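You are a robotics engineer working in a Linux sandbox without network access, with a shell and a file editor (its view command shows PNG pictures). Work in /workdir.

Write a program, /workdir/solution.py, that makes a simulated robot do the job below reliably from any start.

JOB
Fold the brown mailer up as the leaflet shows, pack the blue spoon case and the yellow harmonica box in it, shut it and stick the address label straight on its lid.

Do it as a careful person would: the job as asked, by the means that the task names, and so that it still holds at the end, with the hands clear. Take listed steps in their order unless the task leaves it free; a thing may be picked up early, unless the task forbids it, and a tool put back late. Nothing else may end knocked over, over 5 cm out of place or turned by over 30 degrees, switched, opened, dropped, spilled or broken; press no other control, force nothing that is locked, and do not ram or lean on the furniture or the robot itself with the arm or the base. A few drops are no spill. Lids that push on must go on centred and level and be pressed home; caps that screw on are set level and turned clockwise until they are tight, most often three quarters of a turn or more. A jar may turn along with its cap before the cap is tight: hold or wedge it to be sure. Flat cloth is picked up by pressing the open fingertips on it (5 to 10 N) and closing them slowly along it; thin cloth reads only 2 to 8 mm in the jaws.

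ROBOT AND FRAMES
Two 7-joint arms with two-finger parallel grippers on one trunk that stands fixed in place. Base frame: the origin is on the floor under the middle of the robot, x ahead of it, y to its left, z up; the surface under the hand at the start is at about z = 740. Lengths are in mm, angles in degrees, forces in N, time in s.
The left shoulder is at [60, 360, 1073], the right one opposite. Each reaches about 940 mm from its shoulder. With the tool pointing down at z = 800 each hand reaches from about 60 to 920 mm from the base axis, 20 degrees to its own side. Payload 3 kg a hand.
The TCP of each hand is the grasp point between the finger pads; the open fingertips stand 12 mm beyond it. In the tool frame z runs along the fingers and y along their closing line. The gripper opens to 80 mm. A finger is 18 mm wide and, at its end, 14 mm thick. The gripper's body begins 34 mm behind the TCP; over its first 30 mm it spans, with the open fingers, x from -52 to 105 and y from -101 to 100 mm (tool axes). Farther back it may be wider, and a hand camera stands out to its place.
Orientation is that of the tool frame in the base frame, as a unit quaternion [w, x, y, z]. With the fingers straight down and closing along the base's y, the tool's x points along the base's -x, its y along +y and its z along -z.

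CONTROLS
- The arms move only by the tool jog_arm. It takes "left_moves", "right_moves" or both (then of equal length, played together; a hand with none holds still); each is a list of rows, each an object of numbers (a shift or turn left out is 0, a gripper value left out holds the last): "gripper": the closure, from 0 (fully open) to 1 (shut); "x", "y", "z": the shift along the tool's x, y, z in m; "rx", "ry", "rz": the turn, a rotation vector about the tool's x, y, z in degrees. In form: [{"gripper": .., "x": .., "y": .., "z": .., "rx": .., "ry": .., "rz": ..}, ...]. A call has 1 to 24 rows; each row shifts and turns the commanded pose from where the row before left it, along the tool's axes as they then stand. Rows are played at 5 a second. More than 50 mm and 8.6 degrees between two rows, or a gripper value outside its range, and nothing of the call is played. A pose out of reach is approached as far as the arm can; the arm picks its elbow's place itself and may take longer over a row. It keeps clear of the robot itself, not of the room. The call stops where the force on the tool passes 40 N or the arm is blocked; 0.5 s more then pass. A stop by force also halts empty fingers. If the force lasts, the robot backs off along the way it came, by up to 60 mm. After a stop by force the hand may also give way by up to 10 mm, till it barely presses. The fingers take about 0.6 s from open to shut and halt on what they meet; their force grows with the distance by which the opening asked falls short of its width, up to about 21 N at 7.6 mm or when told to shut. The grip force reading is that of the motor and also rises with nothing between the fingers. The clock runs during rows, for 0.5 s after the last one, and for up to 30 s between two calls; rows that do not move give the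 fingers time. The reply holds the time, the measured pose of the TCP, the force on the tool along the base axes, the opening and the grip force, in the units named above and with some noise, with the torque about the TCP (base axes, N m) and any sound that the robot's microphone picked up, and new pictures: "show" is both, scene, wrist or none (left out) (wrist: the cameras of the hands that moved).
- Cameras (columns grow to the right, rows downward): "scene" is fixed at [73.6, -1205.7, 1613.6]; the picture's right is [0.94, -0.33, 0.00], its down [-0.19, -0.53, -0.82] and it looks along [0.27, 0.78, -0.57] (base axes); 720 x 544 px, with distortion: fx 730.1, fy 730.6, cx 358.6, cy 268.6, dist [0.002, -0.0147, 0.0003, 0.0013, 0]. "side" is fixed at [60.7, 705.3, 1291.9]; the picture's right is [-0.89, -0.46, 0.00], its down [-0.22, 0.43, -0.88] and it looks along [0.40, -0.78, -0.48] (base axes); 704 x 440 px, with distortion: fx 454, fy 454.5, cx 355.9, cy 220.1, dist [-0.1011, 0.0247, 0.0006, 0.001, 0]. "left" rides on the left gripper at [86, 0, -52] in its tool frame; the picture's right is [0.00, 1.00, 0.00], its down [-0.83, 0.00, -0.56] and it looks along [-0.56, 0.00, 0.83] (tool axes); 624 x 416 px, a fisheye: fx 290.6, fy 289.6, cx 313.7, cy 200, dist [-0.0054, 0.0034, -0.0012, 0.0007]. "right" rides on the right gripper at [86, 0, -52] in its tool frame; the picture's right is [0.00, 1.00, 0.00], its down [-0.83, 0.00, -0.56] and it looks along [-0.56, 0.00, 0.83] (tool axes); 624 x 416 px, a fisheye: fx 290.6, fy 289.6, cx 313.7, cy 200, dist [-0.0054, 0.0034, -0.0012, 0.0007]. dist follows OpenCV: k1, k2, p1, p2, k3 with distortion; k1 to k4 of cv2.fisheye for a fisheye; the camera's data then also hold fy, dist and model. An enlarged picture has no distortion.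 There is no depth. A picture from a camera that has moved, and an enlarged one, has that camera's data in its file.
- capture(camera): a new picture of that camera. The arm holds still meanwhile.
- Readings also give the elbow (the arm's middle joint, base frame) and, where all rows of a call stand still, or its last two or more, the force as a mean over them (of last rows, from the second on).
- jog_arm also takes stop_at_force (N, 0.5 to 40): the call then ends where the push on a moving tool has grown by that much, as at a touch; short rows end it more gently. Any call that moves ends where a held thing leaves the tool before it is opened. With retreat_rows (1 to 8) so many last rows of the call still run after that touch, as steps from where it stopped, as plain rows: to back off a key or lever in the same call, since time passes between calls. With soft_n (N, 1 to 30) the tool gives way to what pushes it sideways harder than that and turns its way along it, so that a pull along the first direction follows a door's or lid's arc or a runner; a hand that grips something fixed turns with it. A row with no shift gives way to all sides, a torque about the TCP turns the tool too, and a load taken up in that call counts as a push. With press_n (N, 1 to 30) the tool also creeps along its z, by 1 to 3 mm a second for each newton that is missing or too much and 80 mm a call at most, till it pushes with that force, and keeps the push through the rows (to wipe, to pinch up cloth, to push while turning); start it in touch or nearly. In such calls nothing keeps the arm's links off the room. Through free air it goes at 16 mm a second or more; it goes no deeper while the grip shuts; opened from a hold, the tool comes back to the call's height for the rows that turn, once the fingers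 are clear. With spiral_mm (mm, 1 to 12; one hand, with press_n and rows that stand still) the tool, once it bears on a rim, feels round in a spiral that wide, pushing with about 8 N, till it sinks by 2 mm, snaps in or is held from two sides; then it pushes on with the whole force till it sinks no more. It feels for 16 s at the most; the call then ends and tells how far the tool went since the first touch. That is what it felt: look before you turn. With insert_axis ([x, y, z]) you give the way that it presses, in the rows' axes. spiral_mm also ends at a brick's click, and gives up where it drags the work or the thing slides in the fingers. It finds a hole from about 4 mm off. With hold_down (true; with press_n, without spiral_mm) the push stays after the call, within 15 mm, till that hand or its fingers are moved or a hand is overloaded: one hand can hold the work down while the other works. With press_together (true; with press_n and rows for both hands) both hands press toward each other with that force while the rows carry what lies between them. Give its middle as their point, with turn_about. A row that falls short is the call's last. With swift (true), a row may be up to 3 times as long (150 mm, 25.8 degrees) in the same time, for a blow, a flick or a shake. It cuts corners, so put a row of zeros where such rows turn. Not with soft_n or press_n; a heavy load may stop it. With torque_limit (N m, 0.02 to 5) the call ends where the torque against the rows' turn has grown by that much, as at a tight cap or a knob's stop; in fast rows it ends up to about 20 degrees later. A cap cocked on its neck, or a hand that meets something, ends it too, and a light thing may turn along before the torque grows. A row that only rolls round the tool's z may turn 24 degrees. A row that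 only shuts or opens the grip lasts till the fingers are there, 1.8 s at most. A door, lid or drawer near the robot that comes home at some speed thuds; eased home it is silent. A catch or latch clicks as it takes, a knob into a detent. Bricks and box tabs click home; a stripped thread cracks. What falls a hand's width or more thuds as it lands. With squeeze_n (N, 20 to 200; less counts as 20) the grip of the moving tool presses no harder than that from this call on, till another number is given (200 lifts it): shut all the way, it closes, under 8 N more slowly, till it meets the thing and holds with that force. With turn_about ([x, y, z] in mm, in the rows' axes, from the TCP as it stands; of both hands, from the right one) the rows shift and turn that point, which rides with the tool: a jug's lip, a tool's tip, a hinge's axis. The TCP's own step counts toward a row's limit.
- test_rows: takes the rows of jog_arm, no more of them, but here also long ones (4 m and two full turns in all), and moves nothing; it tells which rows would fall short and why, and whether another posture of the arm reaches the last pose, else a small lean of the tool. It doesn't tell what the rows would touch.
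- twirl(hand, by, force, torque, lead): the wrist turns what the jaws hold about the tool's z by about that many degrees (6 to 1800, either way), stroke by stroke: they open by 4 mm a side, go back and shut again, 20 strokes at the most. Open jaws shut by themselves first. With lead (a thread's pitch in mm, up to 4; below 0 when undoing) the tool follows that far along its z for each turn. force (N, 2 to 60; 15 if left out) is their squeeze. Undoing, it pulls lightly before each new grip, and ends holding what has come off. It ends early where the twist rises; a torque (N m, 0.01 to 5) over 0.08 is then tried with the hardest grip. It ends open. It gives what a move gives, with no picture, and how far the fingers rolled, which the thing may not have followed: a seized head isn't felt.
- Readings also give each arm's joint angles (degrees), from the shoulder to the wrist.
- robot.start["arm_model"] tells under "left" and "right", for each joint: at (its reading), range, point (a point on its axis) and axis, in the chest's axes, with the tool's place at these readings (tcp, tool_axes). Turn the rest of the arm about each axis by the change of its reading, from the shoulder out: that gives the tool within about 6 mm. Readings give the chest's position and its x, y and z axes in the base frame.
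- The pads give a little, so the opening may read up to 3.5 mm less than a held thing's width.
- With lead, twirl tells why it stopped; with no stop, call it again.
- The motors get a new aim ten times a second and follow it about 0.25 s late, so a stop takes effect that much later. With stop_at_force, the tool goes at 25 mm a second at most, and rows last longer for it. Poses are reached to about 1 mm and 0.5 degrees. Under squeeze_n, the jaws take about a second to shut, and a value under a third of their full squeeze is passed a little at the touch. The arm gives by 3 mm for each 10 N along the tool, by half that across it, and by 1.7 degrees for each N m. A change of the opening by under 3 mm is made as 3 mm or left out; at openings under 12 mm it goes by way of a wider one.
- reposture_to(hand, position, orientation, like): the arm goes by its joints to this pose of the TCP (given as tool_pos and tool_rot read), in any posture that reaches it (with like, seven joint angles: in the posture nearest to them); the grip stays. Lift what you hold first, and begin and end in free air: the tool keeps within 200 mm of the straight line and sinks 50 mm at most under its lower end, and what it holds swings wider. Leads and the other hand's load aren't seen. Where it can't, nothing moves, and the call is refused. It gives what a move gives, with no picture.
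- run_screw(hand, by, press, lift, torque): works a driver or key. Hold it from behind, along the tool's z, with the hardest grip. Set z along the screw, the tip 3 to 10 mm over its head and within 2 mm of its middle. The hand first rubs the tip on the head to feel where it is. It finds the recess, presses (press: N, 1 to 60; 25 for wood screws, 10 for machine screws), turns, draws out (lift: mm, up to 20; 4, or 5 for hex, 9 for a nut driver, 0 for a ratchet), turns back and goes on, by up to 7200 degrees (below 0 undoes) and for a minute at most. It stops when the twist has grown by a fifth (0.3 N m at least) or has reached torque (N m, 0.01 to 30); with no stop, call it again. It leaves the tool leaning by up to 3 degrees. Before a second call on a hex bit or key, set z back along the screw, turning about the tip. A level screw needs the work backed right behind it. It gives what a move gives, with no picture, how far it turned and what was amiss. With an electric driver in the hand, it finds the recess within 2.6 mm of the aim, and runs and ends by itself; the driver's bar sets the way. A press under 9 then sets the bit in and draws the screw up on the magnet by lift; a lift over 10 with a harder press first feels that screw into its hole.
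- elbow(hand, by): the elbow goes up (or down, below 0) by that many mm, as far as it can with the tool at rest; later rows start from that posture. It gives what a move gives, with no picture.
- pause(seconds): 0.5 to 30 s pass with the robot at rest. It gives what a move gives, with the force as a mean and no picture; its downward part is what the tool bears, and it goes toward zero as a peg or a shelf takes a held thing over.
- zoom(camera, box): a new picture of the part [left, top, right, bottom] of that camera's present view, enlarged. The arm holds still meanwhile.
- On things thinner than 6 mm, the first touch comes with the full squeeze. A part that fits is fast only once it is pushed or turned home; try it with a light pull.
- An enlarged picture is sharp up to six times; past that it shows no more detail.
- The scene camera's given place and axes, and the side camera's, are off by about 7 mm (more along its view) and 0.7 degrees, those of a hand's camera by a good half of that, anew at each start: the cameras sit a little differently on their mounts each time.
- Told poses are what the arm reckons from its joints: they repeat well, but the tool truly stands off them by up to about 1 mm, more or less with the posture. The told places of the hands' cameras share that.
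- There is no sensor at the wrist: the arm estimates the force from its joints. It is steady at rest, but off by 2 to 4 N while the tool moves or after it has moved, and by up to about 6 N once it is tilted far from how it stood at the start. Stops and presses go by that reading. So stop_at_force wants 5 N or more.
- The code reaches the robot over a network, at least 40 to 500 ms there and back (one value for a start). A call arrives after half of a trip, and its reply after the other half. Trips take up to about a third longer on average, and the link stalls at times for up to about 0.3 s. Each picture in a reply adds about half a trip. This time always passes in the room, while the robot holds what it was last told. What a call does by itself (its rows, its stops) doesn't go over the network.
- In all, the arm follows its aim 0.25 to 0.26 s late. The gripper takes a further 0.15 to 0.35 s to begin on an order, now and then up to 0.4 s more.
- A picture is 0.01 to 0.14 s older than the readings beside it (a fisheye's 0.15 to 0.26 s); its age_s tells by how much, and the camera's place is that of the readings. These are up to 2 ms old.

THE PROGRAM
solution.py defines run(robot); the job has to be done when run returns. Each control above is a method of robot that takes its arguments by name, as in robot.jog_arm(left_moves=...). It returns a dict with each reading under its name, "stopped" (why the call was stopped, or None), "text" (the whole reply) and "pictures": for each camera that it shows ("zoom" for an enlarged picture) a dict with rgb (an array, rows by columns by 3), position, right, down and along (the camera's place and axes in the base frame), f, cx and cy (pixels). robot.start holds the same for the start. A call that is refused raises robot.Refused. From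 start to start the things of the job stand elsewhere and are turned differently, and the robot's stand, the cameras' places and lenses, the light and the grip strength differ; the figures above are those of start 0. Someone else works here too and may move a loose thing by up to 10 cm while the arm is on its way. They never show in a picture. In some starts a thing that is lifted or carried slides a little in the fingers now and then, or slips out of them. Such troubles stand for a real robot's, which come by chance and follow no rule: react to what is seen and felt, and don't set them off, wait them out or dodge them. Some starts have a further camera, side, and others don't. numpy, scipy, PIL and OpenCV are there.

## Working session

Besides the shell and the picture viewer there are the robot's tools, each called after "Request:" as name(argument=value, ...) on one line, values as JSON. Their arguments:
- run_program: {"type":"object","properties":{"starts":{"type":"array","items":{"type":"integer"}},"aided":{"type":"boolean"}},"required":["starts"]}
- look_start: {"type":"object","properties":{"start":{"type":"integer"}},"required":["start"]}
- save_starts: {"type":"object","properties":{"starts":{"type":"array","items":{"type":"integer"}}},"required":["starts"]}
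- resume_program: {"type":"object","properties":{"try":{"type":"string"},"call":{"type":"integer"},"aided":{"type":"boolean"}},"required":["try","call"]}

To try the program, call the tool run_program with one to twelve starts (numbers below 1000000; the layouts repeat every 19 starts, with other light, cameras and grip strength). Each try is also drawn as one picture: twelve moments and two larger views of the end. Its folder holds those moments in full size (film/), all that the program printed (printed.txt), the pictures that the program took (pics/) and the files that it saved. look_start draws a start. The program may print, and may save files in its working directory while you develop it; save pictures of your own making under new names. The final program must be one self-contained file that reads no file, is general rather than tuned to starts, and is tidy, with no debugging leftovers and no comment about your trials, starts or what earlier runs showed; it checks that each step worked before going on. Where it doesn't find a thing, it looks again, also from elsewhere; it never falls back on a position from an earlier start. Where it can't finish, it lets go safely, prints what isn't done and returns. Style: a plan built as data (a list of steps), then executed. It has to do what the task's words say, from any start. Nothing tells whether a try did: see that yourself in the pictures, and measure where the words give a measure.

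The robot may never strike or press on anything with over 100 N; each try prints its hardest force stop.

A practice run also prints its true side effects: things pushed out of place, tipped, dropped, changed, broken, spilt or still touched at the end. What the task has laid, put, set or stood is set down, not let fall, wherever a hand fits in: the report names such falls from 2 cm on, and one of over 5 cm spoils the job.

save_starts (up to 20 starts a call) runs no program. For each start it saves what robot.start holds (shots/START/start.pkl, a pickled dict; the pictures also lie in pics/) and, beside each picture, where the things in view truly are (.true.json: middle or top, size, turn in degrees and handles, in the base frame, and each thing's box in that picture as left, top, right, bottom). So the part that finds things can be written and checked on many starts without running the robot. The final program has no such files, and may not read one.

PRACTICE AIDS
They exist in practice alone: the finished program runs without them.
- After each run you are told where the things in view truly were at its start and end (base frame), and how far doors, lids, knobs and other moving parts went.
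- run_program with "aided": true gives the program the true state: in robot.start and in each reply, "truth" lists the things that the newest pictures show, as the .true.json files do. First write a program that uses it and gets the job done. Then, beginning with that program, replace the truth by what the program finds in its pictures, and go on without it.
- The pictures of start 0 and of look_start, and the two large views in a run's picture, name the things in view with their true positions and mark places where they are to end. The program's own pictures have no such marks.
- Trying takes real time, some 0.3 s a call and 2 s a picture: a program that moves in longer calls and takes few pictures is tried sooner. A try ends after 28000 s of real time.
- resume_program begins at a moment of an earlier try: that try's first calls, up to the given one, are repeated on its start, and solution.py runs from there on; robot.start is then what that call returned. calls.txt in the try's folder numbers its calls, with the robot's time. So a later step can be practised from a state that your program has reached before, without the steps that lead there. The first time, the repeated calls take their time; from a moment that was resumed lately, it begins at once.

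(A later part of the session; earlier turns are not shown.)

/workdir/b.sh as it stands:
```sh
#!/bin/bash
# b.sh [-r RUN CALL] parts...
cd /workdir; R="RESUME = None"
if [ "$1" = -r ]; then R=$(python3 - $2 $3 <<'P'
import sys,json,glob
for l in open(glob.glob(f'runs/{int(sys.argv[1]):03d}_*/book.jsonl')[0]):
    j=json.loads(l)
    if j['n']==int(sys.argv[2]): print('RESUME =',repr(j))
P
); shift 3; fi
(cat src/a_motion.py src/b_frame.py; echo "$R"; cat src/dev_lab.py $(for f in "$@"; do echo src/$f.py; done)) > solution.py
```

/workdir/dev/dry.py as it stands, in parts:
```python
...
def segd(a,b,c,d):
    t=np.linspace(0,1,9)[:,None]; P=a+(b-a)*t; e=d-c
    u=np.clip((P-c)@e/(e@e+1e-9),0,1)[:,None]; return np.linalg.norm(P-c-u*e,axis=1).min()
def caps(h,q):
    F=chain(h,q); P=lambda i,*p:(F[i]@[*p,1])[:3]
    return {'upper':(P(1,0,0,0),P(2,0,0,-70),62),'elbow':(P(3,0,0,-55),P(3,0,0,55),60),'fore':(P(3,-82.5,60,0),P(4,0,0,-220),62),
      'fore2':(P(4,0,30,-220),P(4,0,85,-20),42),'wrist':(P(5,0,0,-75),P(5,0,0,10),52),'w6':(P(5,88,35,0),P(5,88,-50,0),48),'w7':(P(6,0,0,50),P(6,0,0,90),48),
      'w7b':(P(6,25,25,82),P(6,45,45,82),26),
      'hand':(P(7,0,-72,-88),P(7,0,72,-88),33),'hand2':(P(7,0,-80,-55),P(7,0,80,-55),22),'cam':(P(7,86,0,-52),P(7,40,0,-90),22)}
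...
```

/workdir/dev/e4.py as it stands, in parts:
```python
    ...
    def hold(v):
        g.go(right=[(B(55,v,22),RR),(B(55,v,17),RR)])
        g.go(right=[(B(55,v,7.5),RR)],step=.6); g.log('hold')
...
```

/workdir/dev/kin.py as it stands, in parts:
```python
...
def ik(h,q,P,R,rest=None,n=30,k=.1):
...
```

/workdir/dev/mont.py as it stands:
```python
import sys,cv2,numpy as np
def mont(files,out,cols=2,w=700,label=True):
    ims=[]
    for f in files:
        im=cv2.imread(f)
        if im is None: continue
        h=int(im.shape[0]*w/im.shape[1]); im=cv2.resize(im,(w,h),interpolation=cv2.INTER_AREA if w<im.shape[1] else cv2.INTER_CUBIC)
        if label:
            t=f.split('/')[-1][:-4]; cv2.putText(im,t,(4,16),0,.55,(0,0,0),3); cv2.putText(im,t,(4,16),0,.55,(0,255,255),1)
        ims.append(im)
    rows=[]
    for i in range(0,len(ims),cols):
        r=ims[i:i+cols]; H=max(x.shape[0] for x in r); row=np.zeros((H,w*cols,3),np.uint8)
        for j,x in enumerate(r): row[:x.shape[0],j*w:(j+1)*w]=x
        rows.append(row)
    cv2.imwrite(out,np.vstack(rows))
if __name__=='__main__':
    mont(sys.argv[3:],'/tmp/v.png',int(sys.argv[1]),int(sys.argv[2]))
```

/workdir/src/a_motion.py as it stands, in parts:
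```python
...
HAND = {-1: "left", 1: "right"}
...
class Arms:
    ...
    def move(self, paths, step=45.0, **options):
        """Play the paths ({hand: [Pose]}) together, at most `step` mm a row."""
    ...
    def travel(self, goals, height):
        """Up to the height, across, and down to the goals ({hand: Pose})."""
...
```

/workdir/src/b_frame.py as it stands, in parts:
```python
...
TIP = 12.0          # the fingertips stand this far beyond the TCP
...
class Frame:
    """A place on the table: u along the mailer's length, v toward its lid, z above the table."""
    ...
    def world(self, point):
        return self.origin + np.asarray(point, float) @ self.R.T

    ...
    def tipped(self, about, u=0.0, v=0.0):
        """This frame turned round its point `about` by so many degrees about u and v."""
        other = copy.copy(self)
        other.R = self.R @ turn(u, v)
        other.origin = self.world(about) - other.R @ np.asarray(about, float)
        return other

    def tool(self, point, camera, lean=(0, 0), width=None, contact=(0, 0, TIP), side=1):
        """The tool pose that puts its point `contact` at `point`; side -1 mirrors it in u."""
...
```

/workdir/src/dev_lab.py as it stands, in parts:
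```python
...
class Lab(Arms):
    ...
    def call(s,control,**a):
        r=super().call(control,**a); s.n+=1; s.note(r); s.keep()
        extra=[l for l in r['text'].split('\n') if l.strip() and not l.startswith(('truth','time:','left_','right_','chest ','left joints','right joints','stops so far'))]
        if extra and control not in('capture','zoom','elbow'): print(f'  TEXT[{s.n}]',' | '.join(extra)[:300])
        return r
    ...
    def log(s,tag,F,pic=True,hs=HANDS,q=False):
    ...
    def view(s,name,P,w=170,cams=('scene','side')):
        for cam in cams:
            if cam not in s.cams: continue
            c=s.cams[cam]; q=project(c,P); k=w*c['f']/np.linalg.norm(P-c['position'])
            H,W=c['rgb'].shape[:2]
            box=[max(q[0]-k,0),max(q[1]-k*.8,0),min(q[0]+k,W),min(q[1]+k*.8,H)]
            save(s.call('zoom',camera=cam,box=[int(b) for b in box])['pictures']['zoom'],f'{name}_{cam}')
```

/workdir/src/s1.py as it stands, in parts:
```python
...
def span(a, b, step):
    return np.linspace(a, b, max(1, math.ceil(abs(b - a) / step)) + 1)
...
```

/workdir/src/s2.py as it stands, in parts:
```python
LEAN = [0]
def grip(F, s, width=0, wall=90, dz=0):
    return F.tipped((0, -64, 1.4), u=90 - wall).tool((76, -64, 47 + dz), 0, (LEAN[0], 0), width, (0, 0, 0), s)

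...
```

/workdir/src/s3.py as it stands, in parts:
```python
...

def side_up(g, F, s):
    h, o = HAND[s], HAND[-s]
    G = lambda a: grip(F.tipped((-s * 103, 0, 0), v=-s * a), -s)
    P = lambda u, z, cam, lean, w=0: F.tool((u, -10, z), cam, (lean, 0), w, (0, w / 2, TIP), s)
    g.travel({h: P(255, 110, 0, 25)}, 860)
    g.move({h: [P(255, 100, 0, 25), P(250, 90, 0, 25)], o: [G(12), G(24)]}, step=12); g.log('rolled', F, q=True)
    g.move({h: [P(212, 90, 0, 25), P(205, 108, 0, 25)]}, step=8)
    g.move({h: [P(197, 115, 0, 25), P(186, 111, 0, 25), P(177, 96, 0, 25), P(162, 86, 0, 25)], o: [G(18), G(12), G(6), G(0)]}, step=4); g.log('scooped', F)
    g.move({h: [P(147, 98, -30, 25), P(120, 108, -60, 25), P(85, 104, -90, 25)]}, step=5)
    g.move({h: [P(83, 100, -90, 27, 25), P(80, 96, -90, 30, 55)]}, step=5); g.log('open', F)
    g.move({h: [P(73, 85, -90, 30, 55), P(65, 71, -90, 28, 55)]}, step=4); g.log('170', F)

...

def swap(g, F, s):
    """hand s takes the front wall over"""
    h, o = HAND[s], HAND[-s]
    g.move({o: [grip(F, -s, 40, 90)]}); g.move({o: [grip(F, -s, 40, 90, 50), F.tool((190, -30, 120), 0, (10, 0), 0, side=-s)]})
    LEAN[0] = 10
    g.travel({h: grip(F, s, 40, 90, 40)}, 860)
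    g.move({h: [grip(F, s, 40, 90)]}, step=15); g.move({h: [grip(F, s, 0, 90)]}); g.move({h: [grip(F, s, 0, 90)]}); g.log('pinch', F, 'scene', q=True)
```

Request:
run_program(starts=[10], aided=true)

```text
start 10: the program crashed; ended at 274 s after 150 calls; force stops 1, the hardest at 45 N; side effects: sold box left inner is still touched; sold box flap is still touched; picture: runs/049_start10/film.png
truly, at the start (base frame, mm): brown mailer middle [423.0, 22.0, 741.0], turned -108.0 degrees; blue spoon case middle [384.0, 392.0, 756.0], turned -146.0 degrees; brown mailer inside top [426.0, 20.0, 743.0], turned -108.0 degrees; yellow harmonica box middle [429.0, 317.0, 757.0], turned -153.0 degrees; address label middle [398.0, -409.0, 815.0], turned -118.0 degrees; sold tray middle [406.0, 354.0, 745.0], turned -149.0 degrees; mailer leaflet middle [856.0, -1.0, 873.0], turned -94.0 degrees; brown mailer tuck flap middle [683.0, -63.0, 741.0], turned to -0.0 degrees (shut 90.0, open 0.0); brown mailer right lid wing middle [566.0, -144.0, 741.0], turned to 0.0 degrees (shut 90.0, open 0.0); brown mailer left inner wall middle [484.0, 210.0, 741.0], turned to 0.0 degrees (shut 90.0, open 0.0); brown mailer lid middle [599.0, -35.0, 741.0], turned to 0.0 degrees (shut 90.0, open 0.0); brown mailer left wall top middle [474.0, 179.0, 741.0], turned to 0.0 degrees (shut 90.0, open 0.0); brown mailer left outer wall middle [463.0, 148.0, 741.0], turned to 0.0 degrees (shut 90.0, open 0.0); brown mailer left front ear middle [374.0, 172.0, 741.0], turned to -0.0 degrees (shut 90.0, open 0.0); brown mailer right back ear middle [471.0, -129.0, 741.0], turned to 0.0 degrees (shut 90.0, open 0.0); brown mailer back wall middle [512.0, -7.0, 741.0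], turned to -0.0 degrees (shut 90.0, open 0.0)
truly, at the end (base frame, mm): brown mailer middle [517.0, -3.0, 741.0], turned -92.0 degrees; blue spoon case middle [384.0, 392.0, 756.0], turned -146.0 degrees; brown mailer inside top [521.0, -4.0, 743.0], turned -92.0 degrees; yellow harmonica box middle [429.0, 317.0, 757.0], turned -153.0 degrees; address label middle [398.0, -409.0, 815.0], turned -118.0 degrees; brown mailer left wall top middle [520.0, 99.0, 804.0], turned to 11.8 degrees (shut 90.0, open 0.0); brown mailer left inner wall middle [519.0, 69.0, 806.0], turned to 80.1 degrees (shut 90.0, open 0.0); brown mailer left outer wall middle [520.0, 100.0, 771.0], turned to 90.1 degrees (shut 90.0, open 0.0); brown mailer left front ear middle [483.0, 97.0, 771.0], turned to 91.3 degrees (shut 90.0, open 0.0); brown mailer left back ear middle [569.0, 94.0, 779.0], turned to 91.5 degrees (shut 90.0, open 0.0); brown mailer tuck flap middle [596.0, -6.0, 945.0], turned to 2.2 degrees (shut 90.0, open 0.0); brown mailer right lid wing middle [599.0, -120.0, 859.0], turned to 1.1 degrees (shut 90.0, open 0.0); brown mailer left lid wing middle [605.0, 108.0, 859.0], turned to 0.3 degrees (shut 90.0, open 0.0); brown mailer front wall middle [451.0, -2.0, 771.0], turned to 87.2 degrees (shut 90.0, open 0.0); brown mailer lid middle [602.0, -6.0, 857.0], turned to 28.1 degrees (shut 90.0, open 0.0); brown mailer back wall middle [593.0, -5.0, 768.0], turned to 65.1 degrees (shut 90.0, open 0.0)
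truly, parts that move: brown mailer tuck flap turns from 90 (shut) to 0 (open) degrees: -0 at the start, -0 to 2.2 on the way, 2.2 at the end; brown mailer right lid wing turns from 90 (shut) to 0 (open) degrees: 0 at the start, -5.8 to 1.3 on the way, 1.1 at the end; brown mailer left inner wall turns from 90 (shut) to 0 (open) degrees: 0 at the start, 0 to 80.2 on the way, 80.1 at the end; brown mailer lid turns from 90 (shut) to 0 (open) degrees: 0 at the start, -39.1 to 58.4 on the way, 28.1 at the end; brown mailer left wall top turns from 90 (shut) to 0 (open) degrees: 0 at the start, 0 to 29.1 on the way, 11.8 at the end; brown mailer left outer wall turns from 90 (shut) to 0 (open) degrees: 0 at the start, 0 to 90.9 on the way, 90.1 at the end; brown mailer left front ear turns from 90 (shut) to 0 (open) degrees: -0 at the start, -46.8 to 155.5 on the way, 91.3 at the end; brown mailer right back ear turns from 90 (shut) to 0 (open) degrees: 0 at the start, -0.1 to 164.8 on the way, 95.9 at the end
 -63.9 47.3] F[1 0 -1] w3 q[4 26 26 142 -14 11 -49] box[2 1 2] -91 0 lfear=94
[122] front  L[-69.9 -31.7 46.9] F[1 -1 -1] w0 q[58 28 -20 132 50 22 -97] R[75.8 -64.1 47.2] F[1 -1 0] w3 q[4 26 26 142 -14 11 -49] box[1 0 2] -90 0 lfear=155 bwal=60
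[125] free   L[-141.5 -27.5 107.1] F[2 0 -2] w0 R[75.9 -64.  47.2] F[1 0 1] w3 box[1 0 2] -90 0 lfear=91
[129] rolled  L[-254.9 -10.1 101. ] F[1 -1 1] w0 q[41  15 -31 142  61  37 -132] R[97.5 -63.8 55. ] F[-1 2 4] w3 q[-36 43 53 148 -14 -2 -70] box[11 0 43] -90 24 rowal=24
[133] scooped L[-166.  -10.2  97.6] F[-1 -2 2] w0 R[75.5 -63.2 47.9] F[2 1 3] w3 box[1 1 2] -90 0 liwal=7 lwtop=8 lowal=55 rowal=10
[137] open   L[-108.7 -10.6  94. ] F[1 0 2] w55 R[75.9 -63.4 47.5] F[1 0 -1] w3 box[1 1 2] -90 0 liwal=12 lwtop=29 lowal=90 lbear=95
[140] 170   L[-95.8 -9.7 72.6] F[-5 -3 8] w55 R[76.3 -63.4 47.3] F[3 1 2] w3 box[2 1 1] -90 0 liwal=71 lwtop=11 lfear=92 bwal=62 lbear=92
[145] under  L[-93.5 -10.5 70.7] F[0 -1 5] w55 q[54 25 -25 132 78 35 -38] R[87.1 251. 120. ] F[2 3 5] w0 q[-13 58 39 81  8 42 -87] box[4 0 1] -90 0 liwal=73 lwtop=12 lfear=91 bwal=63 lbear=91 fwal=88
[149] push   L[-93.4 -10.8 70.5] F[0 -3 5] w55 q[54 25 -25 132 78 35 -38] R[85.7 95. 204.4] F[2 4 2] w0 q[-34 31 57 121 22 30 -91] box[4 -1 4] -90 1 tfla=1 lid=30 lwtop=14 bwal=64 lbear=92
  TEXT[150] stopped in row 9 (left hand): the force on the tool passed its limit at 45 N (the readings are from after the stop); the commanded pose is now the measured one
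Traceback (most recent call last):
  File "solution.py", line 383, in run
    swap(g, G, 1); ears(g, G, -1); side_up(g, G, -1); prop(g, G, 1); side_down(g, G, -1)
                                                                     ~~~~~~~~~^^^^^^^^^^
  File "solution.py", line 361, in side_down
    g.move({h: [P(62, 65, -90, 27, 55), P(63, 54, -90, 20, 50), P(66, 43, -90, 13, 44)]}, step=3); g.log('210', F)
    ~~~~~~^^^^^^^^^^^^^^^^^^^^^^^^^^^^^^^^^^^^^^^^^^^^^^^^^^^^^^^^^^^^^^^^^^^^^^^^^^^^^^^^^^^^^^^
  File "solution.py", line 92, in move
    raise Trouble(reply["stopped"] or "an arm fell short of its pose")
<run_path>.Trouble: stopped in row 9 (left hand): the force on the tool passed its limit at 45 N (the readings are from after the stop); the commanded pose is now the measured one
```

```bash
cd /workdir/runs/049_start10 && head -36 printed.txt | sed 's/q\[[^]]*\] //g' | cut -c1-190
```

```text
[9] dragged L[-117.   0.1 115.5] F[0 -1 -1] w0 R[130.3  9.4 115.1] F[0 0 1] w0 box[-6 0 1] -93 0 
[12] down   L[ 0.2 -140.9  13.1] F[1 -1 7] w0 R[-0.3 32. 17.6] F[7 -5 19] w60 box[0 0 1] -93 0 
[21] lift   L[-0.3 -113.8  51.8] F[-1 -9 2] w0 R[-0.6 35.3 17.9] F[4 5 14] w60 box[0 4 1] -93 0 fwal=40
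[26] over   L[0.7 -38.4 29.6] F[-4 -4 22] w0 R[-0.4 34.4 18. ] F[4 4 15] w60 box[0 3 1] -93 0 lfear=-47 rfear=-47 fwal=152
[29] front  L[0.2 -94.7 53.7] F[0 -1 1] w0 R[-0.2 31. 25.9] F[3 0 2] w60 box[0 1 1] -93 0 lfear=-23 rfear=-23 fwal=87
[34] pinch  L[-75.7 -65.2 47.3] F[-1 0 0] w3 R[119.8 269.9 111. ] F[0 1 2] w0 box[0 -1 2] -93 0 fwal=90
[37] roll   L[-91.1 -64.8 67.6] F[1 -1 -1] w3 R[117.2 269.2 24.9] F[0 0 3] w0 box[-7 0 36] -93 12 rlwin=-6 liwal=2 lwtop=3 lowal=5 lbear=3 fwal=88
[41] under  L[-77. -48.3 44.8] F[-1 -3 0] w3 R[87.5 259.9 57.3] F[3 2 1] w0 box[-2 0 10] -91 8 rlwin=-2 liwal=1 lid=3 lwtop=1 lowal=1 bwal=4 lbear=1 fwal=120
[44] 45    L[-77.8 -50.3 43.9] F[-2 -6 -2] w3 R[88.6 222.3 129.2] F[5 8 4] w0 box[-3 -4 14] -92 12 lid=14 bwal=14 fwal=125
[47] 68    L[-77.6 -48.7 44.4] F[-2 -3 -1] w3 R[87. 156.8 172.5] F[2 3 2] w0 box[-1 -3 16] -92 12 lid=50
[50] yawed  L[-76.2 -48.3 44.5] F[3 -3 -1] w3 R[59. 149.7 151.4] F[5 3 2] w0 box[0 -3 12] -93 9 lid=58 bwal=13 fwal=121
[53] wedge  L[-78.3 -51.9 43.2] F[-7 -11  0] w3 R[-27.6 113.8 57.8] F[11 16 17] w0 box[-4 -5 1] -91 0 lid=42 bwal=52 fwal=115 llwin=1
[56] 112   L[-76.4 -74.6 47.1] F[-3 -9 5] w3 R[-30.3 61.5 55.7] F[3 8 3] w0 box[0 -5 2] -93 0 lid=6 bwal=106 fwal=82
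[60] 148   L[-76.5 -75.7 46.7] F[-7 -13  2] w3 R[-31.2 40.3 46.2] F[5 10 15] w0 box[0 -5 1] -94 0 lid=-39 bwal=132 lbear=0 fwal=80
[63] back   L[-76. -65.7 47.4] F[2 0 2] w3 R[-31.1 98.9 52.6] F[3 2 2] w0 box[0 -1 2] -93 0 lid=-9 bwal=80 fwal=89
[66] out   L[-76. -65.7 47.4] F[-1 -1 0] w3 R[189.1 138.1 53.8] F[3 1 2] w0 box[0 -1 2] -93 0 
[70] carried L[-75.6 -64.8 47.7] F[1 -1 1] w3 R[240. -45.6 111.7] F[-1 2 2] w0 box[1 0 2] -90 0 bwal=67
[75] 90    L[-75.6 -65.  47.6] F[0 -2 0] w3 R[112.1 35.4 48.6] F[1 1 2] w0 box[1 0 3] -90 1 rlwin=1 rbear=101 bwal=72
[79] back   L[-75.7 -64.8 47.7] F[0 0 2] w3 R[68.2 57.8 44.8] F[1 -1 0] w0 box[1 0 3] -90 1 rbear=165 bwal=60
[82] free   L[-75.6 -65.  47.7] F[-1 -1 1] w3 R[148.6 41.1 108.3] F[2 1 2] w0 box[1 -1 3] -90 1 rbear=96
[87] 90    L[-76.1 -64.7 47.8] F[-2 0 0] w3 R[107.5 -22.  46.5] F[3 0 2] w0 box[0 0 3] -90 1 rfear=99
[91] front  L[-75.7 -65.2 47.8] F[-1 -1 0] w3 R[69.8 -31.  46.8] F[0 2 2] w0 box[1 -1 3] -90 1 rfear=154
[94] free   L[-75.6 -65.2 47.8] F[1 -2 0] w3 R[141.4 -26. 106.5] F[0 0 1] w0 box[1 -1 3] -90 1 rfear=90
[101] pinch  L[-190.7 -30.4 131.9] F[0 0 1] w0 R[75.9 -63.9 47.3] F[0 1 0] w3 box[1 0 2] -90 0 bwal=61
[106] 90    L[-112.3  34.6  49. ] F[0 0 2] w0 R[76.1 -63.9 47.4] F[0 1 2] w3 box[1 0 2] -90 0 lbear=96 fwal=90
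[110] back   L[-68.4 57.3 45.3] F[0 0 -2] w0 R[76.2 -63.6 47.5] F[0 1 3] w3 box[2 1 2] -90 0 bwal=58 lbear=160
[113] free   L[-148.1  40.1 109. ] F[0 0 -1] w0 R[76.1 -63.8 47.4] F[0 0 2] w3 box[1 0 2] -90 0 lbear=94
[118] 90    L[-108.3 -23.2  46.5] F[-1 -1 0] w0 R[76.1 -63.9 47.3] F[1 0 -1] w3 box[2 1 2] -91 0 lfear=94
[122] front  L[-69.9 -31.7 46.9] F[1 -1 -1] w0 R[75.8 -64.1 47.2] F[1 -1 0] w3 box[1 0 2] -90 0 lfear=155 bwal=60
[125] free   L[-141.5 -27.5 107.1] F[2 0 -2] w0 R[75.9 -64.  47.2] F[1 0 1] w3 box[1 0 2] -90 0 lfear=91
[129] rolled  L[-254.9 -10.1 101. ] F[1 -1 1] w0 R[97.5 -63.8 55. ] F[-1 2 4] w3 box[11 0 43] -90 24 rowal=24
[133] scooped L[-166.  -10.2  97.6] F[-1 -2 2] w0 R[75.5 -63.2 47.9] F[2 1 3] w3 box[1 1 2] -90 0 liwal=7 lwtop=8 lowal=55 rowal=10
[137] open   L[-108.7 -10.6  94. ] F[1 0 2] w55 R[75.9 -63.4 47.5] F[1 0 -1] w3 box[1 1 2] -90 0 liwal=12 lwtop=29 lowal=90 lbear=95
[140] 170   L[-95.8 -9.7 72.6] F[-5 -3 8] w55 R[76.3 -63.4 47.3] F[3 1 2] w3 box[2 1 1] -90 0 liwal=71 lwtop=11 lfear=92 bwal=62 lbear=92
[145] under  L[-93.5 -10.5 70.7] F[0 -1 5] w55 R[87.1 251. 120. ] F[2 3 5] w0 box[4 0 1] -90 0 liwal=73 lwtop=12 lfear=91 bwal=63 lbear=91 fwal=88
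[149] push   L[-93.4 -10.8 70.5] F[0 -3 5] w55 R[85.7 95. 204.4] F[2 4 2] w0 box[4 -1 4] -90 1 tfla=1 lid=30 lwtop=14 bwal=64 lbear=92
```

```bash
cd /workdir && python3 - <<'P'
s=open('src/s3.py').read()
a=s.index("def side_up(g, F, s):"); b=s.index("def swap")
s=s[:a]+'''def ear_grip(F, s, width=0, wall=95, dz=0):
    return F.tipped((0, 64, 1.4), u=wall - 90).tool((100, 37, 45 + dz), -90, (0, 5), width, (0, 0, 0), s)

def take_ear(g, F, s):
    h = HAND[s]
    g.move({h: [grip(F, s, 0, 92)]}); g.move({h: [grip(F, s, 36, 90)]}); g.move({h: [grip(F, s, 36, 90, 45)]})
    g.travel({h: ear_grip(F, s, 36, 62, 40)._replace(p=F.world((s * 100, 30, 110)))}, 850)
    g.move({h: [ear_grip(F, s, 36, 62, 25), ear_grip(F, s, 36, 62)]}, step=12); g.log('at ear', F, q=True)
    g.move({h: [ear_grip(F, s, 0, 62)]}); g.log('shut', F, 0)
    g.move({h: [ear_grip(F, s, 0, a) for a in span(62, 97, 4)]}); g.log('righted', F, q=True)

V = -24
def side_up(g, F, s, hold):
    h, o = HAND[s], HAND[-s]
    G = lambda a: hold(F.tipped((-s * 103, 0, 0), v=-s * a), -s)
    P = lambda u, z, cam, lean, w=0: F.tool((u, V, z), cam, (lean, 0), w, (0, w / 2, TIP), s)
    g.travel({h: P(255, 110, 0, 25)}, 860)
    g.move({h: [P(255, 100, 0, 25), P(250, 90, 0, 25)], o: [G(12), G(24)]}, step=12); g.log('rolled', F, q=True)
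    g.move({h: [P(212, 90, 0, 25), P(205, 108, 0, 25)]}, step=8)
    g.move({h: [P(197, 115, 0, 25), P(186, 111, 0, 25), P(177, 96, 0, 25), P(162, 86, 0, 25)], o: [G(18), G(12), G(6), G(0)]}, step=4); g.log('scooped', F)
    g.move({h: [P(147, 98, -30, 25), P(120, 108, -60, 25), P(85, 104, -90, 25)]}, step=5)
    g.move({h: [P(83, 100, -90, 27, 25), P(80, 96, -90, 30, 55)]}, step=5); g.log('open', F)
    g.move({h: [P(73, 85, -90, 30, 55), P(62, 65, -90, 27, 55)]}, step=4); g.log('180', F)

def side_down(g, F, s):
    h = HAND[s]
    P = lambda u, z, cam, lean, w=0: F.tool((u, V, z), cam, (lean, 0), w, (0, w / 2, TIP), s)
    g.move({h: [P(63, 54, -90, 20, 50), P(66, 43, -90, 13, 44)]}, step=3); g.log('210', F)
    g.move({h: [P(72, 35, -90, 6, 36), P(79, 29, -90, 0, 28)]}, step=3); g.log('240', F)
    g.move({h: [P(85, 26, -90, 0, 22), P(91, 25, -90, 0, 16)]}, step=2); g.log('260', F)
    g.view(f'c{s}', F.world((s * 90, 0, 40)), 150)
    g.move({h: [P(99.5, 25, -90, 0, 0)]}); g.call('pause', seconds=1); g.log('shut', F)
    g.move({h: [P(84.5, 25, -90, 0, 30)]}); g.move({h: [P(84.5, 110, -90, 0, 30)]}); g.log('done', F)
    g.view(f'd{s}', F.world((s * 90, 0, 40)), 150)

'''+s[b:]
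open('src/s3.py','w').write(s)
P
cat > src/t6.py <<'P'
def run(robot):
    g = Lab(robot); G = Frame(520, 0, -90); LEAN[0] = 10
    take_ear(g, G, 1); side_up(g, G, -1, lambda F, s: ear_grip(F, s, 0, 96)); side_down(g, G, -1)
P
./b.sh -r 49 123 s1 s2 s3 t6; sed -n 120,126p runs/049_start10/calls.txt
```

```text
120 224.9 s pause
121 225.3 s capture
122 225.9 s capture
123 228.6 s jog_arm
124 229.1 s capture
125 229.6 s capture
126 232.3 s jog_arm
```

Request:
resume_program(try="049_start10", call=123, aided=true)

```text
start 10: the program ran to its end; ended at 294 s after 47 calls; force stops 0; side effects: sold box lid is still touched; sold box right back ear is still touched; picture: runs/050_start10/film.png
truly, at the start (base frame, mm): brown mailer middle [423.0, 22.0, 741.0], turned -108.0 degrees; blue spoon case middle [384.0, 392.0, 756.0], turned -146.0 degrees; brown mailer inside top [426.0, 20.0, 743.0], turned -108.0 degrees; yellow harmonica box middle [429.0, 317.0, 757.0], turned -153.0 degrees; address label middle [398.0, -409.0, 815.0], turned -118.0 degrees; sold tray middle [406.0, 354.0, 745.0], turned -149.0 degrees; mailer leaflet middle [856.0, -1.0, 873.0], turned -94.0 degrees; brown mailer tuck flap middle [683.0, -63.0, 741.0], turned to -0.0 degrees (shut 90.0, open 0.0); brown mailer right lid wing middle [566.0, -144.0, 741.0], turned to 0.0 degrees (shut 90.0, open 0.0); brown mailer left inner wall middle [484.0, 210.0, 741.0], turned to 0.0 degrees (shut 90.0, open 0.0); brown mailer lid middle [599.0, -35.0, 741.0], turned to 0.0 degrees (shut 90.0, open 0.0); brown mailer left wall top middle [474.0, 179.0, 741.0], turned to 0.0 degrees (shut 90.0, open 0.0); brown mailer left outer wall middle [463.0, 148.0,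 741.0], turned to 0.0 degrees (shut 90.0, open 0.0); brown mailer left front ear middle [374.0, 172.0, 741.0], turned to -0.0 degrees (shut 90.0, open 0.0); brown mailer right back ear middle [471.0, -129.0, 741.0], turned to 0.0 degrees (shut 90.0, open 0.0); brown mailer back wall middle [512.0, -7.0, 741.0], turned to -0.0 degrees (shut 90.0, open 0.0)
truly, at the end (base frame, mm): brown mailer middle [523.0, 1.0, 742.0], turned -90.0 degrees; blue spoon case middle [384.0, 392.0, 756.0], turned -146.0 degrees; brown mailer inside top [527.0, 1.0, 743.0], turned -90.0 degrees; yellow harmonica box middle [429.0, 317.0, 757.0], turned -153.0 degrees; address label middle [398.0, -409.0, 815.0], turned -118.0 degrees; brown mailer right back ear middle [563.0, -99.0, 775.0], turned to 89.7 degrees (shut 90.0, open 0.0); brown mailer right outer wall middle [522.0, -131.0, 746.0], turned to 8.2 degrees (shut 90.0, open 0.0); brown mailer left inner wall middle [523.0, 115.0, 806.0], turned to 70.5 degrees (shut 90.0, open 0.0); brown mailer right front ear middle [486.0, -99.0, 771.0], turned to 89.7 degrees (shut 90.0, open 0.0); brown mailer right wall top middle [522.0, -164.0, 751.0], turned to 0.5 degrees (shut 90.0, open 0.0); brown mailer left wall top middle [523.0, 141.0, 792.0], turned to 34.7 degrees (shut 90.0, open 0.0); brown mailer left front ear middle [486.0, 101.0, 771.0], turned to 89.9 degrees (shut 90.0, open 0.0); brown mailer left outer wall middle [523.0, 123.0, 765.0], turned to 51.8 degrees (shut 90.0, open 0.0); brown mailer right lid wing middle [620.0, -113.0, 860.0], turned to -1.5 degrees (shut 90.0, open 0.0); brown mailer right inner wall middle [522.0, -196.0, 756.0], turned to 0.1 degrees (shut 90.0, open 0.0); brown mailer back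 wall middle [591.0, 1.0, 772.0], turned to 80.7 degrees (shut 90.0, open 0.0)
truly, parts that move: brown mailer tuck flap turns from 90 (shut) to 0 (open) degrees: -0 at the start, -0 to 0.6 on the way, 0.6 at the end; brown mailer right lid wing turns from 90 (shut) to 0 (open) degrees: 0 at the start, -5.8 to 1.1 on the way, -1.5 at the end; brown mailer left inner wall turns from 90 (shut) to 0 (open) degrees: 0 at the start, 0 to 121.9 on the way, 70.5 at the end; brown mailer lid turns from 90 (shut) to 0 (open) degrees: 0 at the start, -39.1 to 58.4 on the way, -9.7 at the end; brown mailer left wall top turns from 90 (shut) to 0 (open) degrees: 0 at the start, 0 to 67.2 on the way, 34.7 at the end; brown mailer left outer wall turns from 90 (shut) to 0 (open) degrees: 0 at the start, 0 to 90.5 on the way, 51.8 at the end; brown mailer left front ear turns from 90 (shut) to 0 (open) degrees: -0 at the start, -46.8 to 155.5 on the way, 89.9 at the end; brown mailer right back ear turns from 90 (shut) to 0 (open) degrees: 0 at the start, -0.1 to 164.8 on the way, 89.7 at the end
[130] at ear  L[-141.8 -26.7 106.4] F[0 0 -1] w0 q[58 15 -29 141 39 26 -96] R[99.2 60.8 52.3] F[3 -1 2] w36 q[10 47 16 90 1 74 23] box[1 3 19] -90 15 lfear=91 fwal=88
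[131] shut   L[-141.8 -26.6 106.3] F[0 1 -1] w0 R[99.2 60.9 52.4] F[3 -1 2] w3 box[0 3 19] -90 15 rlwin=0 rbear=90
[134] righted L[-141.8 -26.6 106.3] F[0 1 -1] w0 q[58 15 -29 141 39 26 -96] R[99.9 32.2 41.2] F[1 1 3] w3 q[19 31  8 125 -12 23 37] box[-2 2 1] -91 0 rbear=89 bwal=80
[138] rolled  L[-254.9 -24.7 101.3] F[1 -1 -1] w0 q[43  13 -32 144  62  36 -133] R[117.  33.2 39.7] F[-2 3 3] w3 q[-17 38 37 131  5 10  8] box[2 10 40] -96 22 rlwin=-2 lid=-10 rbear=84 bwal=77 rowal=22
[142] scooped L[-166.3 -25.2  97.6] F[-2 -2 0] w0 R[99.9 33.7 41.9] F[0 2 2] w2 box[-1 3 7] -91 4 liwal=6 lwtop=7 lowal=55 rbear=89 bwal=83 rowal=9
[146] open   L[-108.7 -24.6  93.6] F[0 0 3] w55 R[99. 33.4 41.9] F[1 1 2] w2 box[-2 2 1] -91 0 liwal=9 lwtop=35 lowal=90
[149] 180   L[-91.3 -24.9 64. ] F[-2 0 4] w55 R[99.3 33.5 41.7] F[2 2 1] w2 box[-1 2 1] -90 0 liwal=22 lwtop=67 lbear=98
[152] 210   L[-88.4 -24.1 51.4] F[1 -1 3] w44 R[98.8 33.3 41.7] F[0 1 2] w3 box[-2 2 1] -91 0 liwal=67 lwtop=57 lowal=89 lbear=92
[155] 240   L[-92. -25.1 43.2] F[-1 -1 6] w30 R[99. 33.4 41.5] F[1 1 2] w3 box[-1 2 2] -90 0 liwal=100 lwtop=50 lbear=90
[158] 260   L[-95.7 -25.  40.3] F[2 1 7] w20 R[99.1 33.3 41.6] F[2 0 1] w3 box[-1 3 2] -90 0 liwal=113 lwtop=52
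[164] shut   L[-99.3 -25.  37.5] F[-1 0 0] w9 R[99.8 33.7 41.8] F[2 2 2] w3 box[0 3 3] -90 1 liwal=121 lwtop=59 lowal=90 rbear=90
[168] done   L[-99.1 -25.4 121.5] F[1 1 -2] w30 R[99.1 33.5 41.6] F[0 2 1] w3 box[-1 3 2] -90 0 liwal=70 lwtop=35 lowal=52 bwal=81
```

```bash
cd /workdir/runs/050_start10 && ls pics | head -4; python3 - <<'P'
import cv2,glob
a=cv2.imread(sorted(glob.glob('pics/*_side.png'))[0]); cv2.imwrite('/tmp/a.png',a[40:340,130:530])
P
python3 ../../dev/mont.py 3 520 /tmp/a.png c-1_side.png d-1_side.png
```

```text
159_scene.json
159_scene.png
160_side.json
160_side.png
```

View /tmp/v.png

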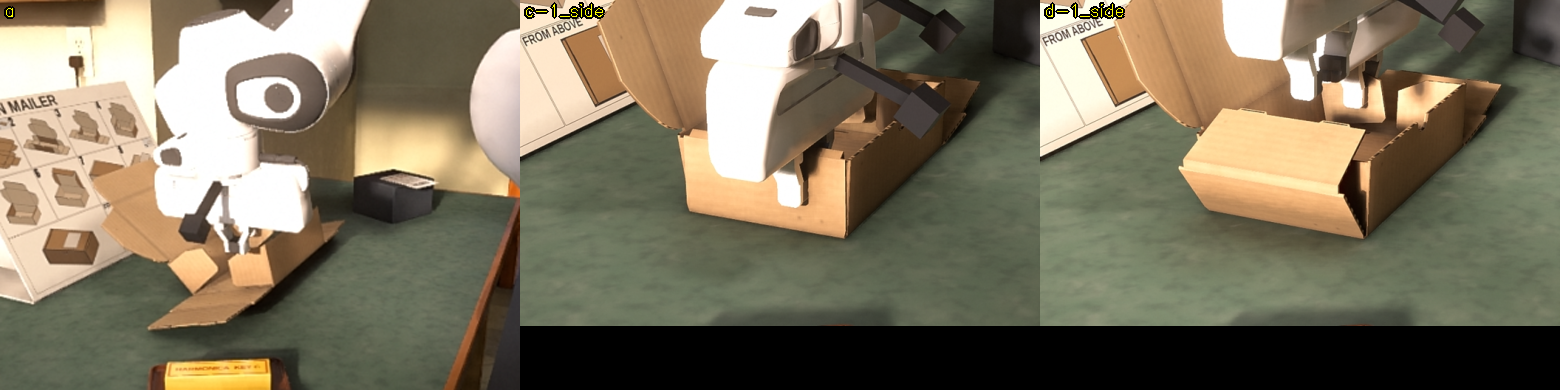

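```bash
cd /workdir && python3 - <<'P'
s=open('src/s3.py').read()
a=s.index("def ear_grip("); b=s.index("V = -24")
s=s[:a]+'''def ear_grip(F, s, width=0, wall=95, dz=0):
    return F.tipped((0, 64, 1.4), u=wall - 90).tool((100, 38, 45 + dz), -90, (0, 2), width, (0, 0, 0), s)

def take_ear(g, F, s):
    h = HAND[s]
    g.travel({h: ear_grip(F, s, 36, 59, 40)._replace(p=F.world((s * 100, 30, 110)))}, 850)
    g.move({h: [ear_grip(F, s, 36, 59, 25), ear_grip(F, s, 36, 59)]}, step=12); g.log('at ear', F, q=True)
    g.move({h: [ear_grip(F, s, 0, 59)]})
    g.move({h: [ear_grip(F, s, 0, a) for a in span(59, 97, 4)]}); g.log('righted', F, q=True)

def let_go(g, F, s):
    h = HAND[s]
    g.move({h: [grip(F, s, 0, 92)]}); g.move({h: [grip(F, s, 36, 90)]}); g.move({h: [grip(F, s, 36, 90, 45)]})

'''+s[b:]
a=s.index("    g.move({h: [P(85, 26, -90, 0, 22)"); b=s.index("    g.move({h: [P(84.5, 25")
s=s[:a]+'''    g.move({h: [P(85, 24, -90, 0, 22), P(90, 21, -90, 0, 16)]}, step=2); g.log('260', F)
    g.move({h: [P(95, 21, -90, 0, 10)]}); g.log('shut', F)
    g.move({h: [P(95, 16, -90, 0, 10)]}, step=1); g.log('16', F)
    g.move({h: [P(95, 12, -90, 0, 10)]}, step=1); g.log('12', F)
    g.view(f'c{s}', F.world((s * 90, 0, 40)), 150)
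'''+s[b:]
open('src/s3.py','w').write(s)
P
cat > src/t6.py <<'P'
def run(robot):
    g = Lab(robot); G = Frame(520, 0, -90); LEAN[0] = 10
    take_ear(g, G, -1); let_go(g, G, 1); side_up(g, G, 1, lambda F, s: ear_grip(F, s, 0, 97)); side_down(g, G, 1)
P
./b.sh -r 49 123 s1 s2 s3 t6
```

```text
(no output)
```

Request:
resume_program(try="049_start10", call=123, aided=true)

```text
start 10: the program crashed; ended at 281 s after 33 calls; force stops 0; side effects: sold box left dust is still touched; sold box left back ear is still touched; sold box right side is still touched; sold box right inner is still touched; picture: runs/051_start10/film.png
truly, at the start (base frame, mm): brown mailer middle [423.0, 22.0, 741.0], turned -108.0 degrees; blue spoon case middle [384.0, 392.0, 756.0], turned -146.0 degrees; brown mailer inside top [426.0, 20.0, 743.0], turned -108.0 degrees; yellow harmonica box middle [429.0, 317.0, 757.0], turned -153.0 degrees; address label middle [398.0, -409.0, 815.0], turned -118.0 degrees; sold tray middle [406.0, 354.0, 745.0], turned -149.0 degrees; mailer leaflet middle [856.0, -1.0, 873.0], turned -94.0 degrees; brown mailer tuck flap middle [683.0, -63.0, 741.0], turned to -0.0 degrees (shut 90.0, open 0.0); brown mailer right lid wing middle [566.0, -144.0, 741.0], turned to 0.0 degrees (shut 90.0, open 0.0); brown mailer left inner wall middle [484.0, 210.0, 741.0], turned to 0.0 degrees (shut 90.0, open 0.0); brown mailer lid middle [599.0, -35.0, 741.0], turned to 0.0 degrees (shut 90.0, open 0.0); brown mailer left wall top middle [474.0, 179.0, 741.0], turned to 0.0 degrees (shut 90.0, open 0.0); brown mailer left outer wall middle [463.0, 148.0, 741.0], turned to 0.0 degrees (shut 90.0, open 0.0); brown mailer left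 front ear middle [374.0, 172.0, 741.0], turned to -0.0 degrees (shut 90.0, open 0.0); brown mailer right back ear middle [471.0, -129.0, 741.0], turned to 0.0 degrees (shut 90.0, open 0.0); brown mailer back wall middle [512.0, -7.0, 741.0], turned to -0.0 degrees (shut 90.0, open 0.0)
truly, at the end (base frame, mm): brown mailer middle [527.0, -6.0, 742.0], turned -86.0 degrees; blue spoon case middle [384.0, 392.0, 756.0], turned -146.0 degrees; brown mailer inside top [531.0, -6.0, 744.0], turned -86.0 degrees; yellow harmonica box middle [429.0, 317.0, 757.0], turned -153.0 degrees; address label middle [398.0, -409.0, 815.0], turned -118.0 degrees; brown mailer right front ear middle [498.0, -109.0, 771.0], turned to 89.5 degrees (shut 90.0, open 0.0); brown mailer left back ear middle [559.0, 99.0, 775.0], turned to 85.4 degrees (shut 90.0, open 0.0); brown mailer right inner wall middle [534.0, -100.0, 775.0], turned to 106.3 degrees (shut 90.0, open 0.0); brown mailer right outer wall middle [535.0, -110.0, 771.0], turned to 89.5 degrees (shut 90.0, open 0.0); brown mailer right wall top middle [535.0, -107.0, 802.0], turned to 67.3 degrees (shut 90.0, open 0.0); brown mailer left outer wall middle [517.0, 126.0, 748.0], turned to 9.0 degrees (shut 90.0, open 0.0); brown mailer right back ear middle [574.0, -103.0, 773.0], turned to 89.7 degrees (shut 90.0, open 0.0); brown mailer left front ear middle [483.0, 91.0, 773.0], turned to 90.1 degrees (shut 90.0, open 0.0); brown mailer left wall top middle [515.0, 158.0, 753.0], turned to 0.9 degrees (shut 90.0, open 0.0); brown mailer left lid wing middle [611.0, 114.0, 862.0], turned to -1.7 degrees (shut 90.0, open 0.0); brown mailer left inner wall middle [513.0, 190.0, 760.0], turned to 1.0 degrees (shut 90.0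, open 0.0)
truly, parts that move: brown mailer tuck flap turns from 90 (shut) to 0 (open) degrees: -0 at the start, -0 to -0 on the way, -0 at the end; brown mailer right lid wing turns from 90 (shut) to 0 (open) degrees: 0 at the start, 0 to 0 on the way, 0 at the end; brown mailer left inner wall turns from 90 (shut) to 0 (open) degrees: 0 at the start, 0 to 1.1 on the way, 1 at the end; brown mailer lid turns from 90 (shut) to 0 (open) degrees: 0 at the start, -10.2 to 0 on the way, -10.2 at the end; brown mailer left wall top turns from 90 (shut) to 0 (open) degrees: 0 at the start, 0 to 1 on the way, 0.9 at the end; brown mailer left outer wall turns from 90 (shut) to 0 (open) degrees: 0 at the start, 0 to 23 on the way, 9 at the end; brown mailer left front ear turns from 90 (shut) to 0 (open) degrees: -0 at the start, -0 to 90.7 on the way, 90.1 at the end; brown mailer right back ear turns from 90 (shut) to 0 (open) degrees: 0 at the start, 0 to 96.6 on the way, 89.7 at the end
[127] at ear  L[-99.1 63.8 51.7] F[4 1 1] w36 q[51 54 -36 87 39 84  1] R[75.6 -64.2 47.2] F[1 1 2] w3 q[4 26 26 142 -14 11 -49] box[1 0 2] -90 0 lfear=91 bwal=44 llwin=0
[131] righted L[-99.3 33.  41.3] F[1 -1 1] w3 q[74 42 -41 123 52 29 -6] R[75.2 -64.1 47. ] F[-3 2 1] w3 q[3 26 26 142 -14 10 -49] box[1 0 2] -90 0 bwal=81 lbear=89
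[138] rolled  L[-116.3  32.3  39.9] F[1 -1 3] w3 q[51 33 -24 126 82 31 -42] R[254.1 -23.9 100.9] F[-1 1 2] w0 q[-52  20  58 148  22  20 -106] box[-7 2 42] -88 23 lid=-10 lowal=23 bwal=80 lbear=88 fwal=88
[142] scooped L[-99.6 33.  41.4] F[-1 -1 2] w3 R[166.5 -23.6 97.4] F[2 1 2] w0 box[0 0 6] -90 3 lowal=9 bwal=84 rowal=54 rwtop=7 riwal=6 lbear=90
  TEXT[143] right hand out of reach, approached as far as the arm can: row 17 (row 17: the arm would meet the other arm; short by 4.0 mm and 4.0 degrees)
[146] open   L[-99.5 33.  41.5] F[-3 0 0] w3 R[120.3 -19.4 95.1] F[0 0 3] w55 box[0 1 7] -89 5 rowal=91 rwtop=26 riwal=11 rfear=94
[149] 180   L[-99.3 33.  41.5] F[-2 0 1] w3 R[102.3 -19.3 65.8] F[2 1 5] w55 box[2 3 1] -88 0 rwtop=73 lbear=88
[152] 210   L[-98.9 32.5 42.2] F[1 -1 -1] w3 R[99.4 -18.6 52. ] F[0 2 6] w44 box[4 4 2] -87 0 rbear=91 rowal=89 rwtop=70 riwal=58 lbear=87 rfear=90
[155] 240   L[-98.7 32.3 42.2] F[2 -2 -1] w3 R[101.5 -17.8 43.9] F[-2 1 4] w28 box[5 5 2] -87 0 rbear=89 rwtop=67 riwal=90
  TEXT[156] stopped in row 5 (right hand): the held thing left the tool; the commanded pose is now the measured one
Traceback (most recent call last):
  File "solution.py", line 385, in run
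    take_ear(g, G, -1); let_go(g, G, 1); side_up(g, G, 1, lambda F, s: ear_grip(F, s, 0, 97)); side_down(g, G, 1)
                                                                                               ~~~~~~~~~^^^^^^^^^
  File "solution.py", line 368, in side_down
    g.move({h: [P(85, 24, -90, 0, 22), P(90, 21, -90, 0, 16)]}, step=2); g.log('260', F)
    ~~~~~~^^^^^^^^^^^^^^^^^^^^^^^^^^^^^^^^^^^^^^^^^^^^^^^^^^^^^^^^^^^^^
  File "solution.py", line 92, in move
    raise Trouble(reply["stopped"] or "an arm fell short of its pose")
<run_path>.Trouble: stopped in row 5 (right hand): the held thing left the tool; the commanded pose is now the measured one
```

```bash
cd /workdir && python3 - <<'P'
import sys; sys.path.insert(0,'dev')
from dry import *
exec(open('src/a_motion.py').read()); exec(open('src/b_frame.py').read())
np.set_printoptions(precision=0,suppress=True)
F=Frame(520,0,-90)
def pairs(ql,qr,n=4):
    a,b=caps('left',ql),caps('right',qr)
    return [(round(d),k,l) for d,k,l in sorted((segd(x[0],x[1],y[0],y[1])-x[2]-y[2],k,l) for k,x in a.items() for l,y in b.items())[:n]]
ql=np.array([74,42,-41,123,52,29,-6.]); qr=np.array([-52,20,58,148,22,20,-106.])
P=lambda u,z,cam,lean,w=0:F.tool((u,-24,z),cam,(lean,0),w,(0,w/2,TIP),1)
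for p in (P(205,108,0,25),P(162,86,0,25),P(147,98,-30,25),P(133,103,-45,25),P(120,108,-60,25),P(102,106,-75,25),P(85,104,-90,25),P(80,96,-90,30,55),P(62,65,-90,27,55),P(66,43,-90,13,44),P(79,29,-90,0,28)):
    qr,e=ik('right',qr,p.p,p.R); print(qr,pairs(ql,qr))
print('mirror')
qr=np.array([19,31,8,125,-12,23,37.]); ql=np.array([43,13,-32,144,62,36,-133.])
P=lambda u,z,cam,lean,w=0:F.tool((u,-24,z),cam,(lean,0),w,(0,w/2,TIP),-1)
for p in (P(162,86,0,25),P(147,98,-30,25),P(120,108,-60,25),P(102,106,-75,25),P(85,104,-90,25),P(80,96,-90,30,55),P(62,65,-90,27,55),P(66,43,-90,13,44),P(79,29,-90,0,28)):
    ql,e=ik('left',ql,p.p,p.R); print(ql,pairs(ql,qr))
P
grep -h "meet\|short by" runs/*/printed.txt | cut -c1-220 | head -20
```

```text
[ -49.   18.   62.  148.   25.   20. -102.] [(202, 'fore', 'wrist'), (204, 'fore', 'fore2'), (204, 'hand', 'hand2'), (207, 'wrist', 'wrist')]
[-37.  24.  55. 146.  20.  14. -95.] [(159, 'hand', 'hand2'), (166, 'wrist', 'wrist'), (166, 'hand', 'hand'), (168, 'hand2', 'hand2')]
[-30.  20.  51. 145.  31.  17. -70.] [(147, 'hand', 'hand2'), (150, 'wrist', 'hand'), (150, 'wrist', 'hand2'), (151, 'wrist', 'wrist')]
[-25.  18.  48. 144.  34.  18. -56.] [(118, 'wrist', 'hand2'), (121, 'wrist', 'hand'), (124, 'hand', 'hand2'), (126, 'w7b', 'hand2')]
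[-20.  17.  45. 143.  36.  19. -41.] [(92, 'wrist', 'hand2'), (97, 'wrist', 'hand'), (99, 'w7b', 'hand2'), (101, 'hand', 'hand2')]
[-14.  18.  42. 141.  37.  18. -25.] [(69, 'w7b', 'hand2'), (70, 'wrist', 'hand2'), (75, 'hand', 'hand2'), (75, 'wrist', 'hand')]
[ -9.  18.  39. 140.  38.  17.  -9.] [(43, 'w7b', 'hand2'), (52, 'hand', 'hand2'), (58, 'wrist', 'hand2'), (61, 'w7b', 'hand')]
[-17.  24.  44. 140.  48.  15. -23.] [(61, 'hand', 'hand2'), (61, 'w7b', 'hand2'), (77, 'w7b', 'hand'), (80, 'hand', 'hand')]
[ -9.  29.  39. 138.  43.  10. -17.] [(31, 'hand', 'hand2'), (41, 'w7b', 'hand2'), (47, 'hand', 'hand'), (49, 'w7b', 'hand')]
[ 18.  25.  13. 137.  25.  13.   6.] [(11, 'hand', 'hand2'), (16, 'hand', 'hand'), (25, 'w7b', 'hand'), (25, 'hand2', 'hand2')]
[ 39.  26.  -6. 134.   8.  20.  26.] [(-2, 'hand', 'hand'), (11, 'hand', 'hand2'), (13, 'hand2', 'hand2'), (16, 'hand2', 'hand')]
mirror
[  49.   16.  -26.  141.   67.   33. -126.] [(162, 'hand2', 'hand'), (169, 'hand', 'hand'), (170, 'hand2', 'hand2'), (178, 'w7', 'hand')]
[ 52.  15. -28. 140.  65.  33. -93.] [(152, 'hand2', 'hand'), (161, 'hand', 'hand'), (165, 'hand2', 'hand2'), (166, 'hand', 'wrist')]
[ 56.  14. -30. 139.  64.  32. -59.] [(106, 'hand2', 'hand'), (111, 'hand2', 'wrist'), (115, 'hand', 'wrist'), (120, 'hand', 'hand')]
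[ 58.  16. -30. 138.  66.  32. -43.] [(79, 'hand2', 'hand'), (90, 'hand2', 'wrist'), (95, 'hand', 'wrist'), (95, 'hand', 'hand')]
[ 60.  17. -30. 136.  67.  32. -27.] [(55, 'hand2', 'hand'), (74, 'hand', 'hand'), (79, 'hand2', 'w6'), (79, 'hand2', 'w7')]
[ 55.  20. -28. 136.  77.  36. -39.] [(65, 'hand2', 'hand'), (84, 'hand', 'hand'), (88, 'hand2', 'hand2'), (104, 'hand2', 'w7')]
[ 56.  25. -25. 133.  80.  33. -39.] [(37, 'hand2', 'hand'), (51, 'hand', 'hand'), (55, 'hand2', 'hand2'), (73, 'hand', 'hand2')]
[ 64.  29. -29. 132.  62.  27. -19.] [(20, 'hand2', 'hand'), (22, 'hand', 'hand'), (30, 'hand2', 'hand2'), (42, 'hand', 'hand2')]
[ 73.  34. -36. 131.  44.  28.   1.] [(6, 'hand', 'hand'), (19, 'hand2', 'hand2'), (20, 'hand', 'hand2'), (20, 'hand2', 'hand')]
  TEXT[34] right hand out of reach, approached as far as the arm can: row 7 (row 7: the arm would meet the other arm; short by 20.0 mm and 0.0 degrees)
  TEXT[68] right hand out of reach, approached as far as the arm can: row 12 (row 12: the arm is stretched; short by 10.0 mm and 0.0 degrees)
  TEXT[143] right hand out of reach, approached as far as the arm can: row 17 (row 17: the arm would meet the other arm; short by 4.0 mm and 4.0 degrees)
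```

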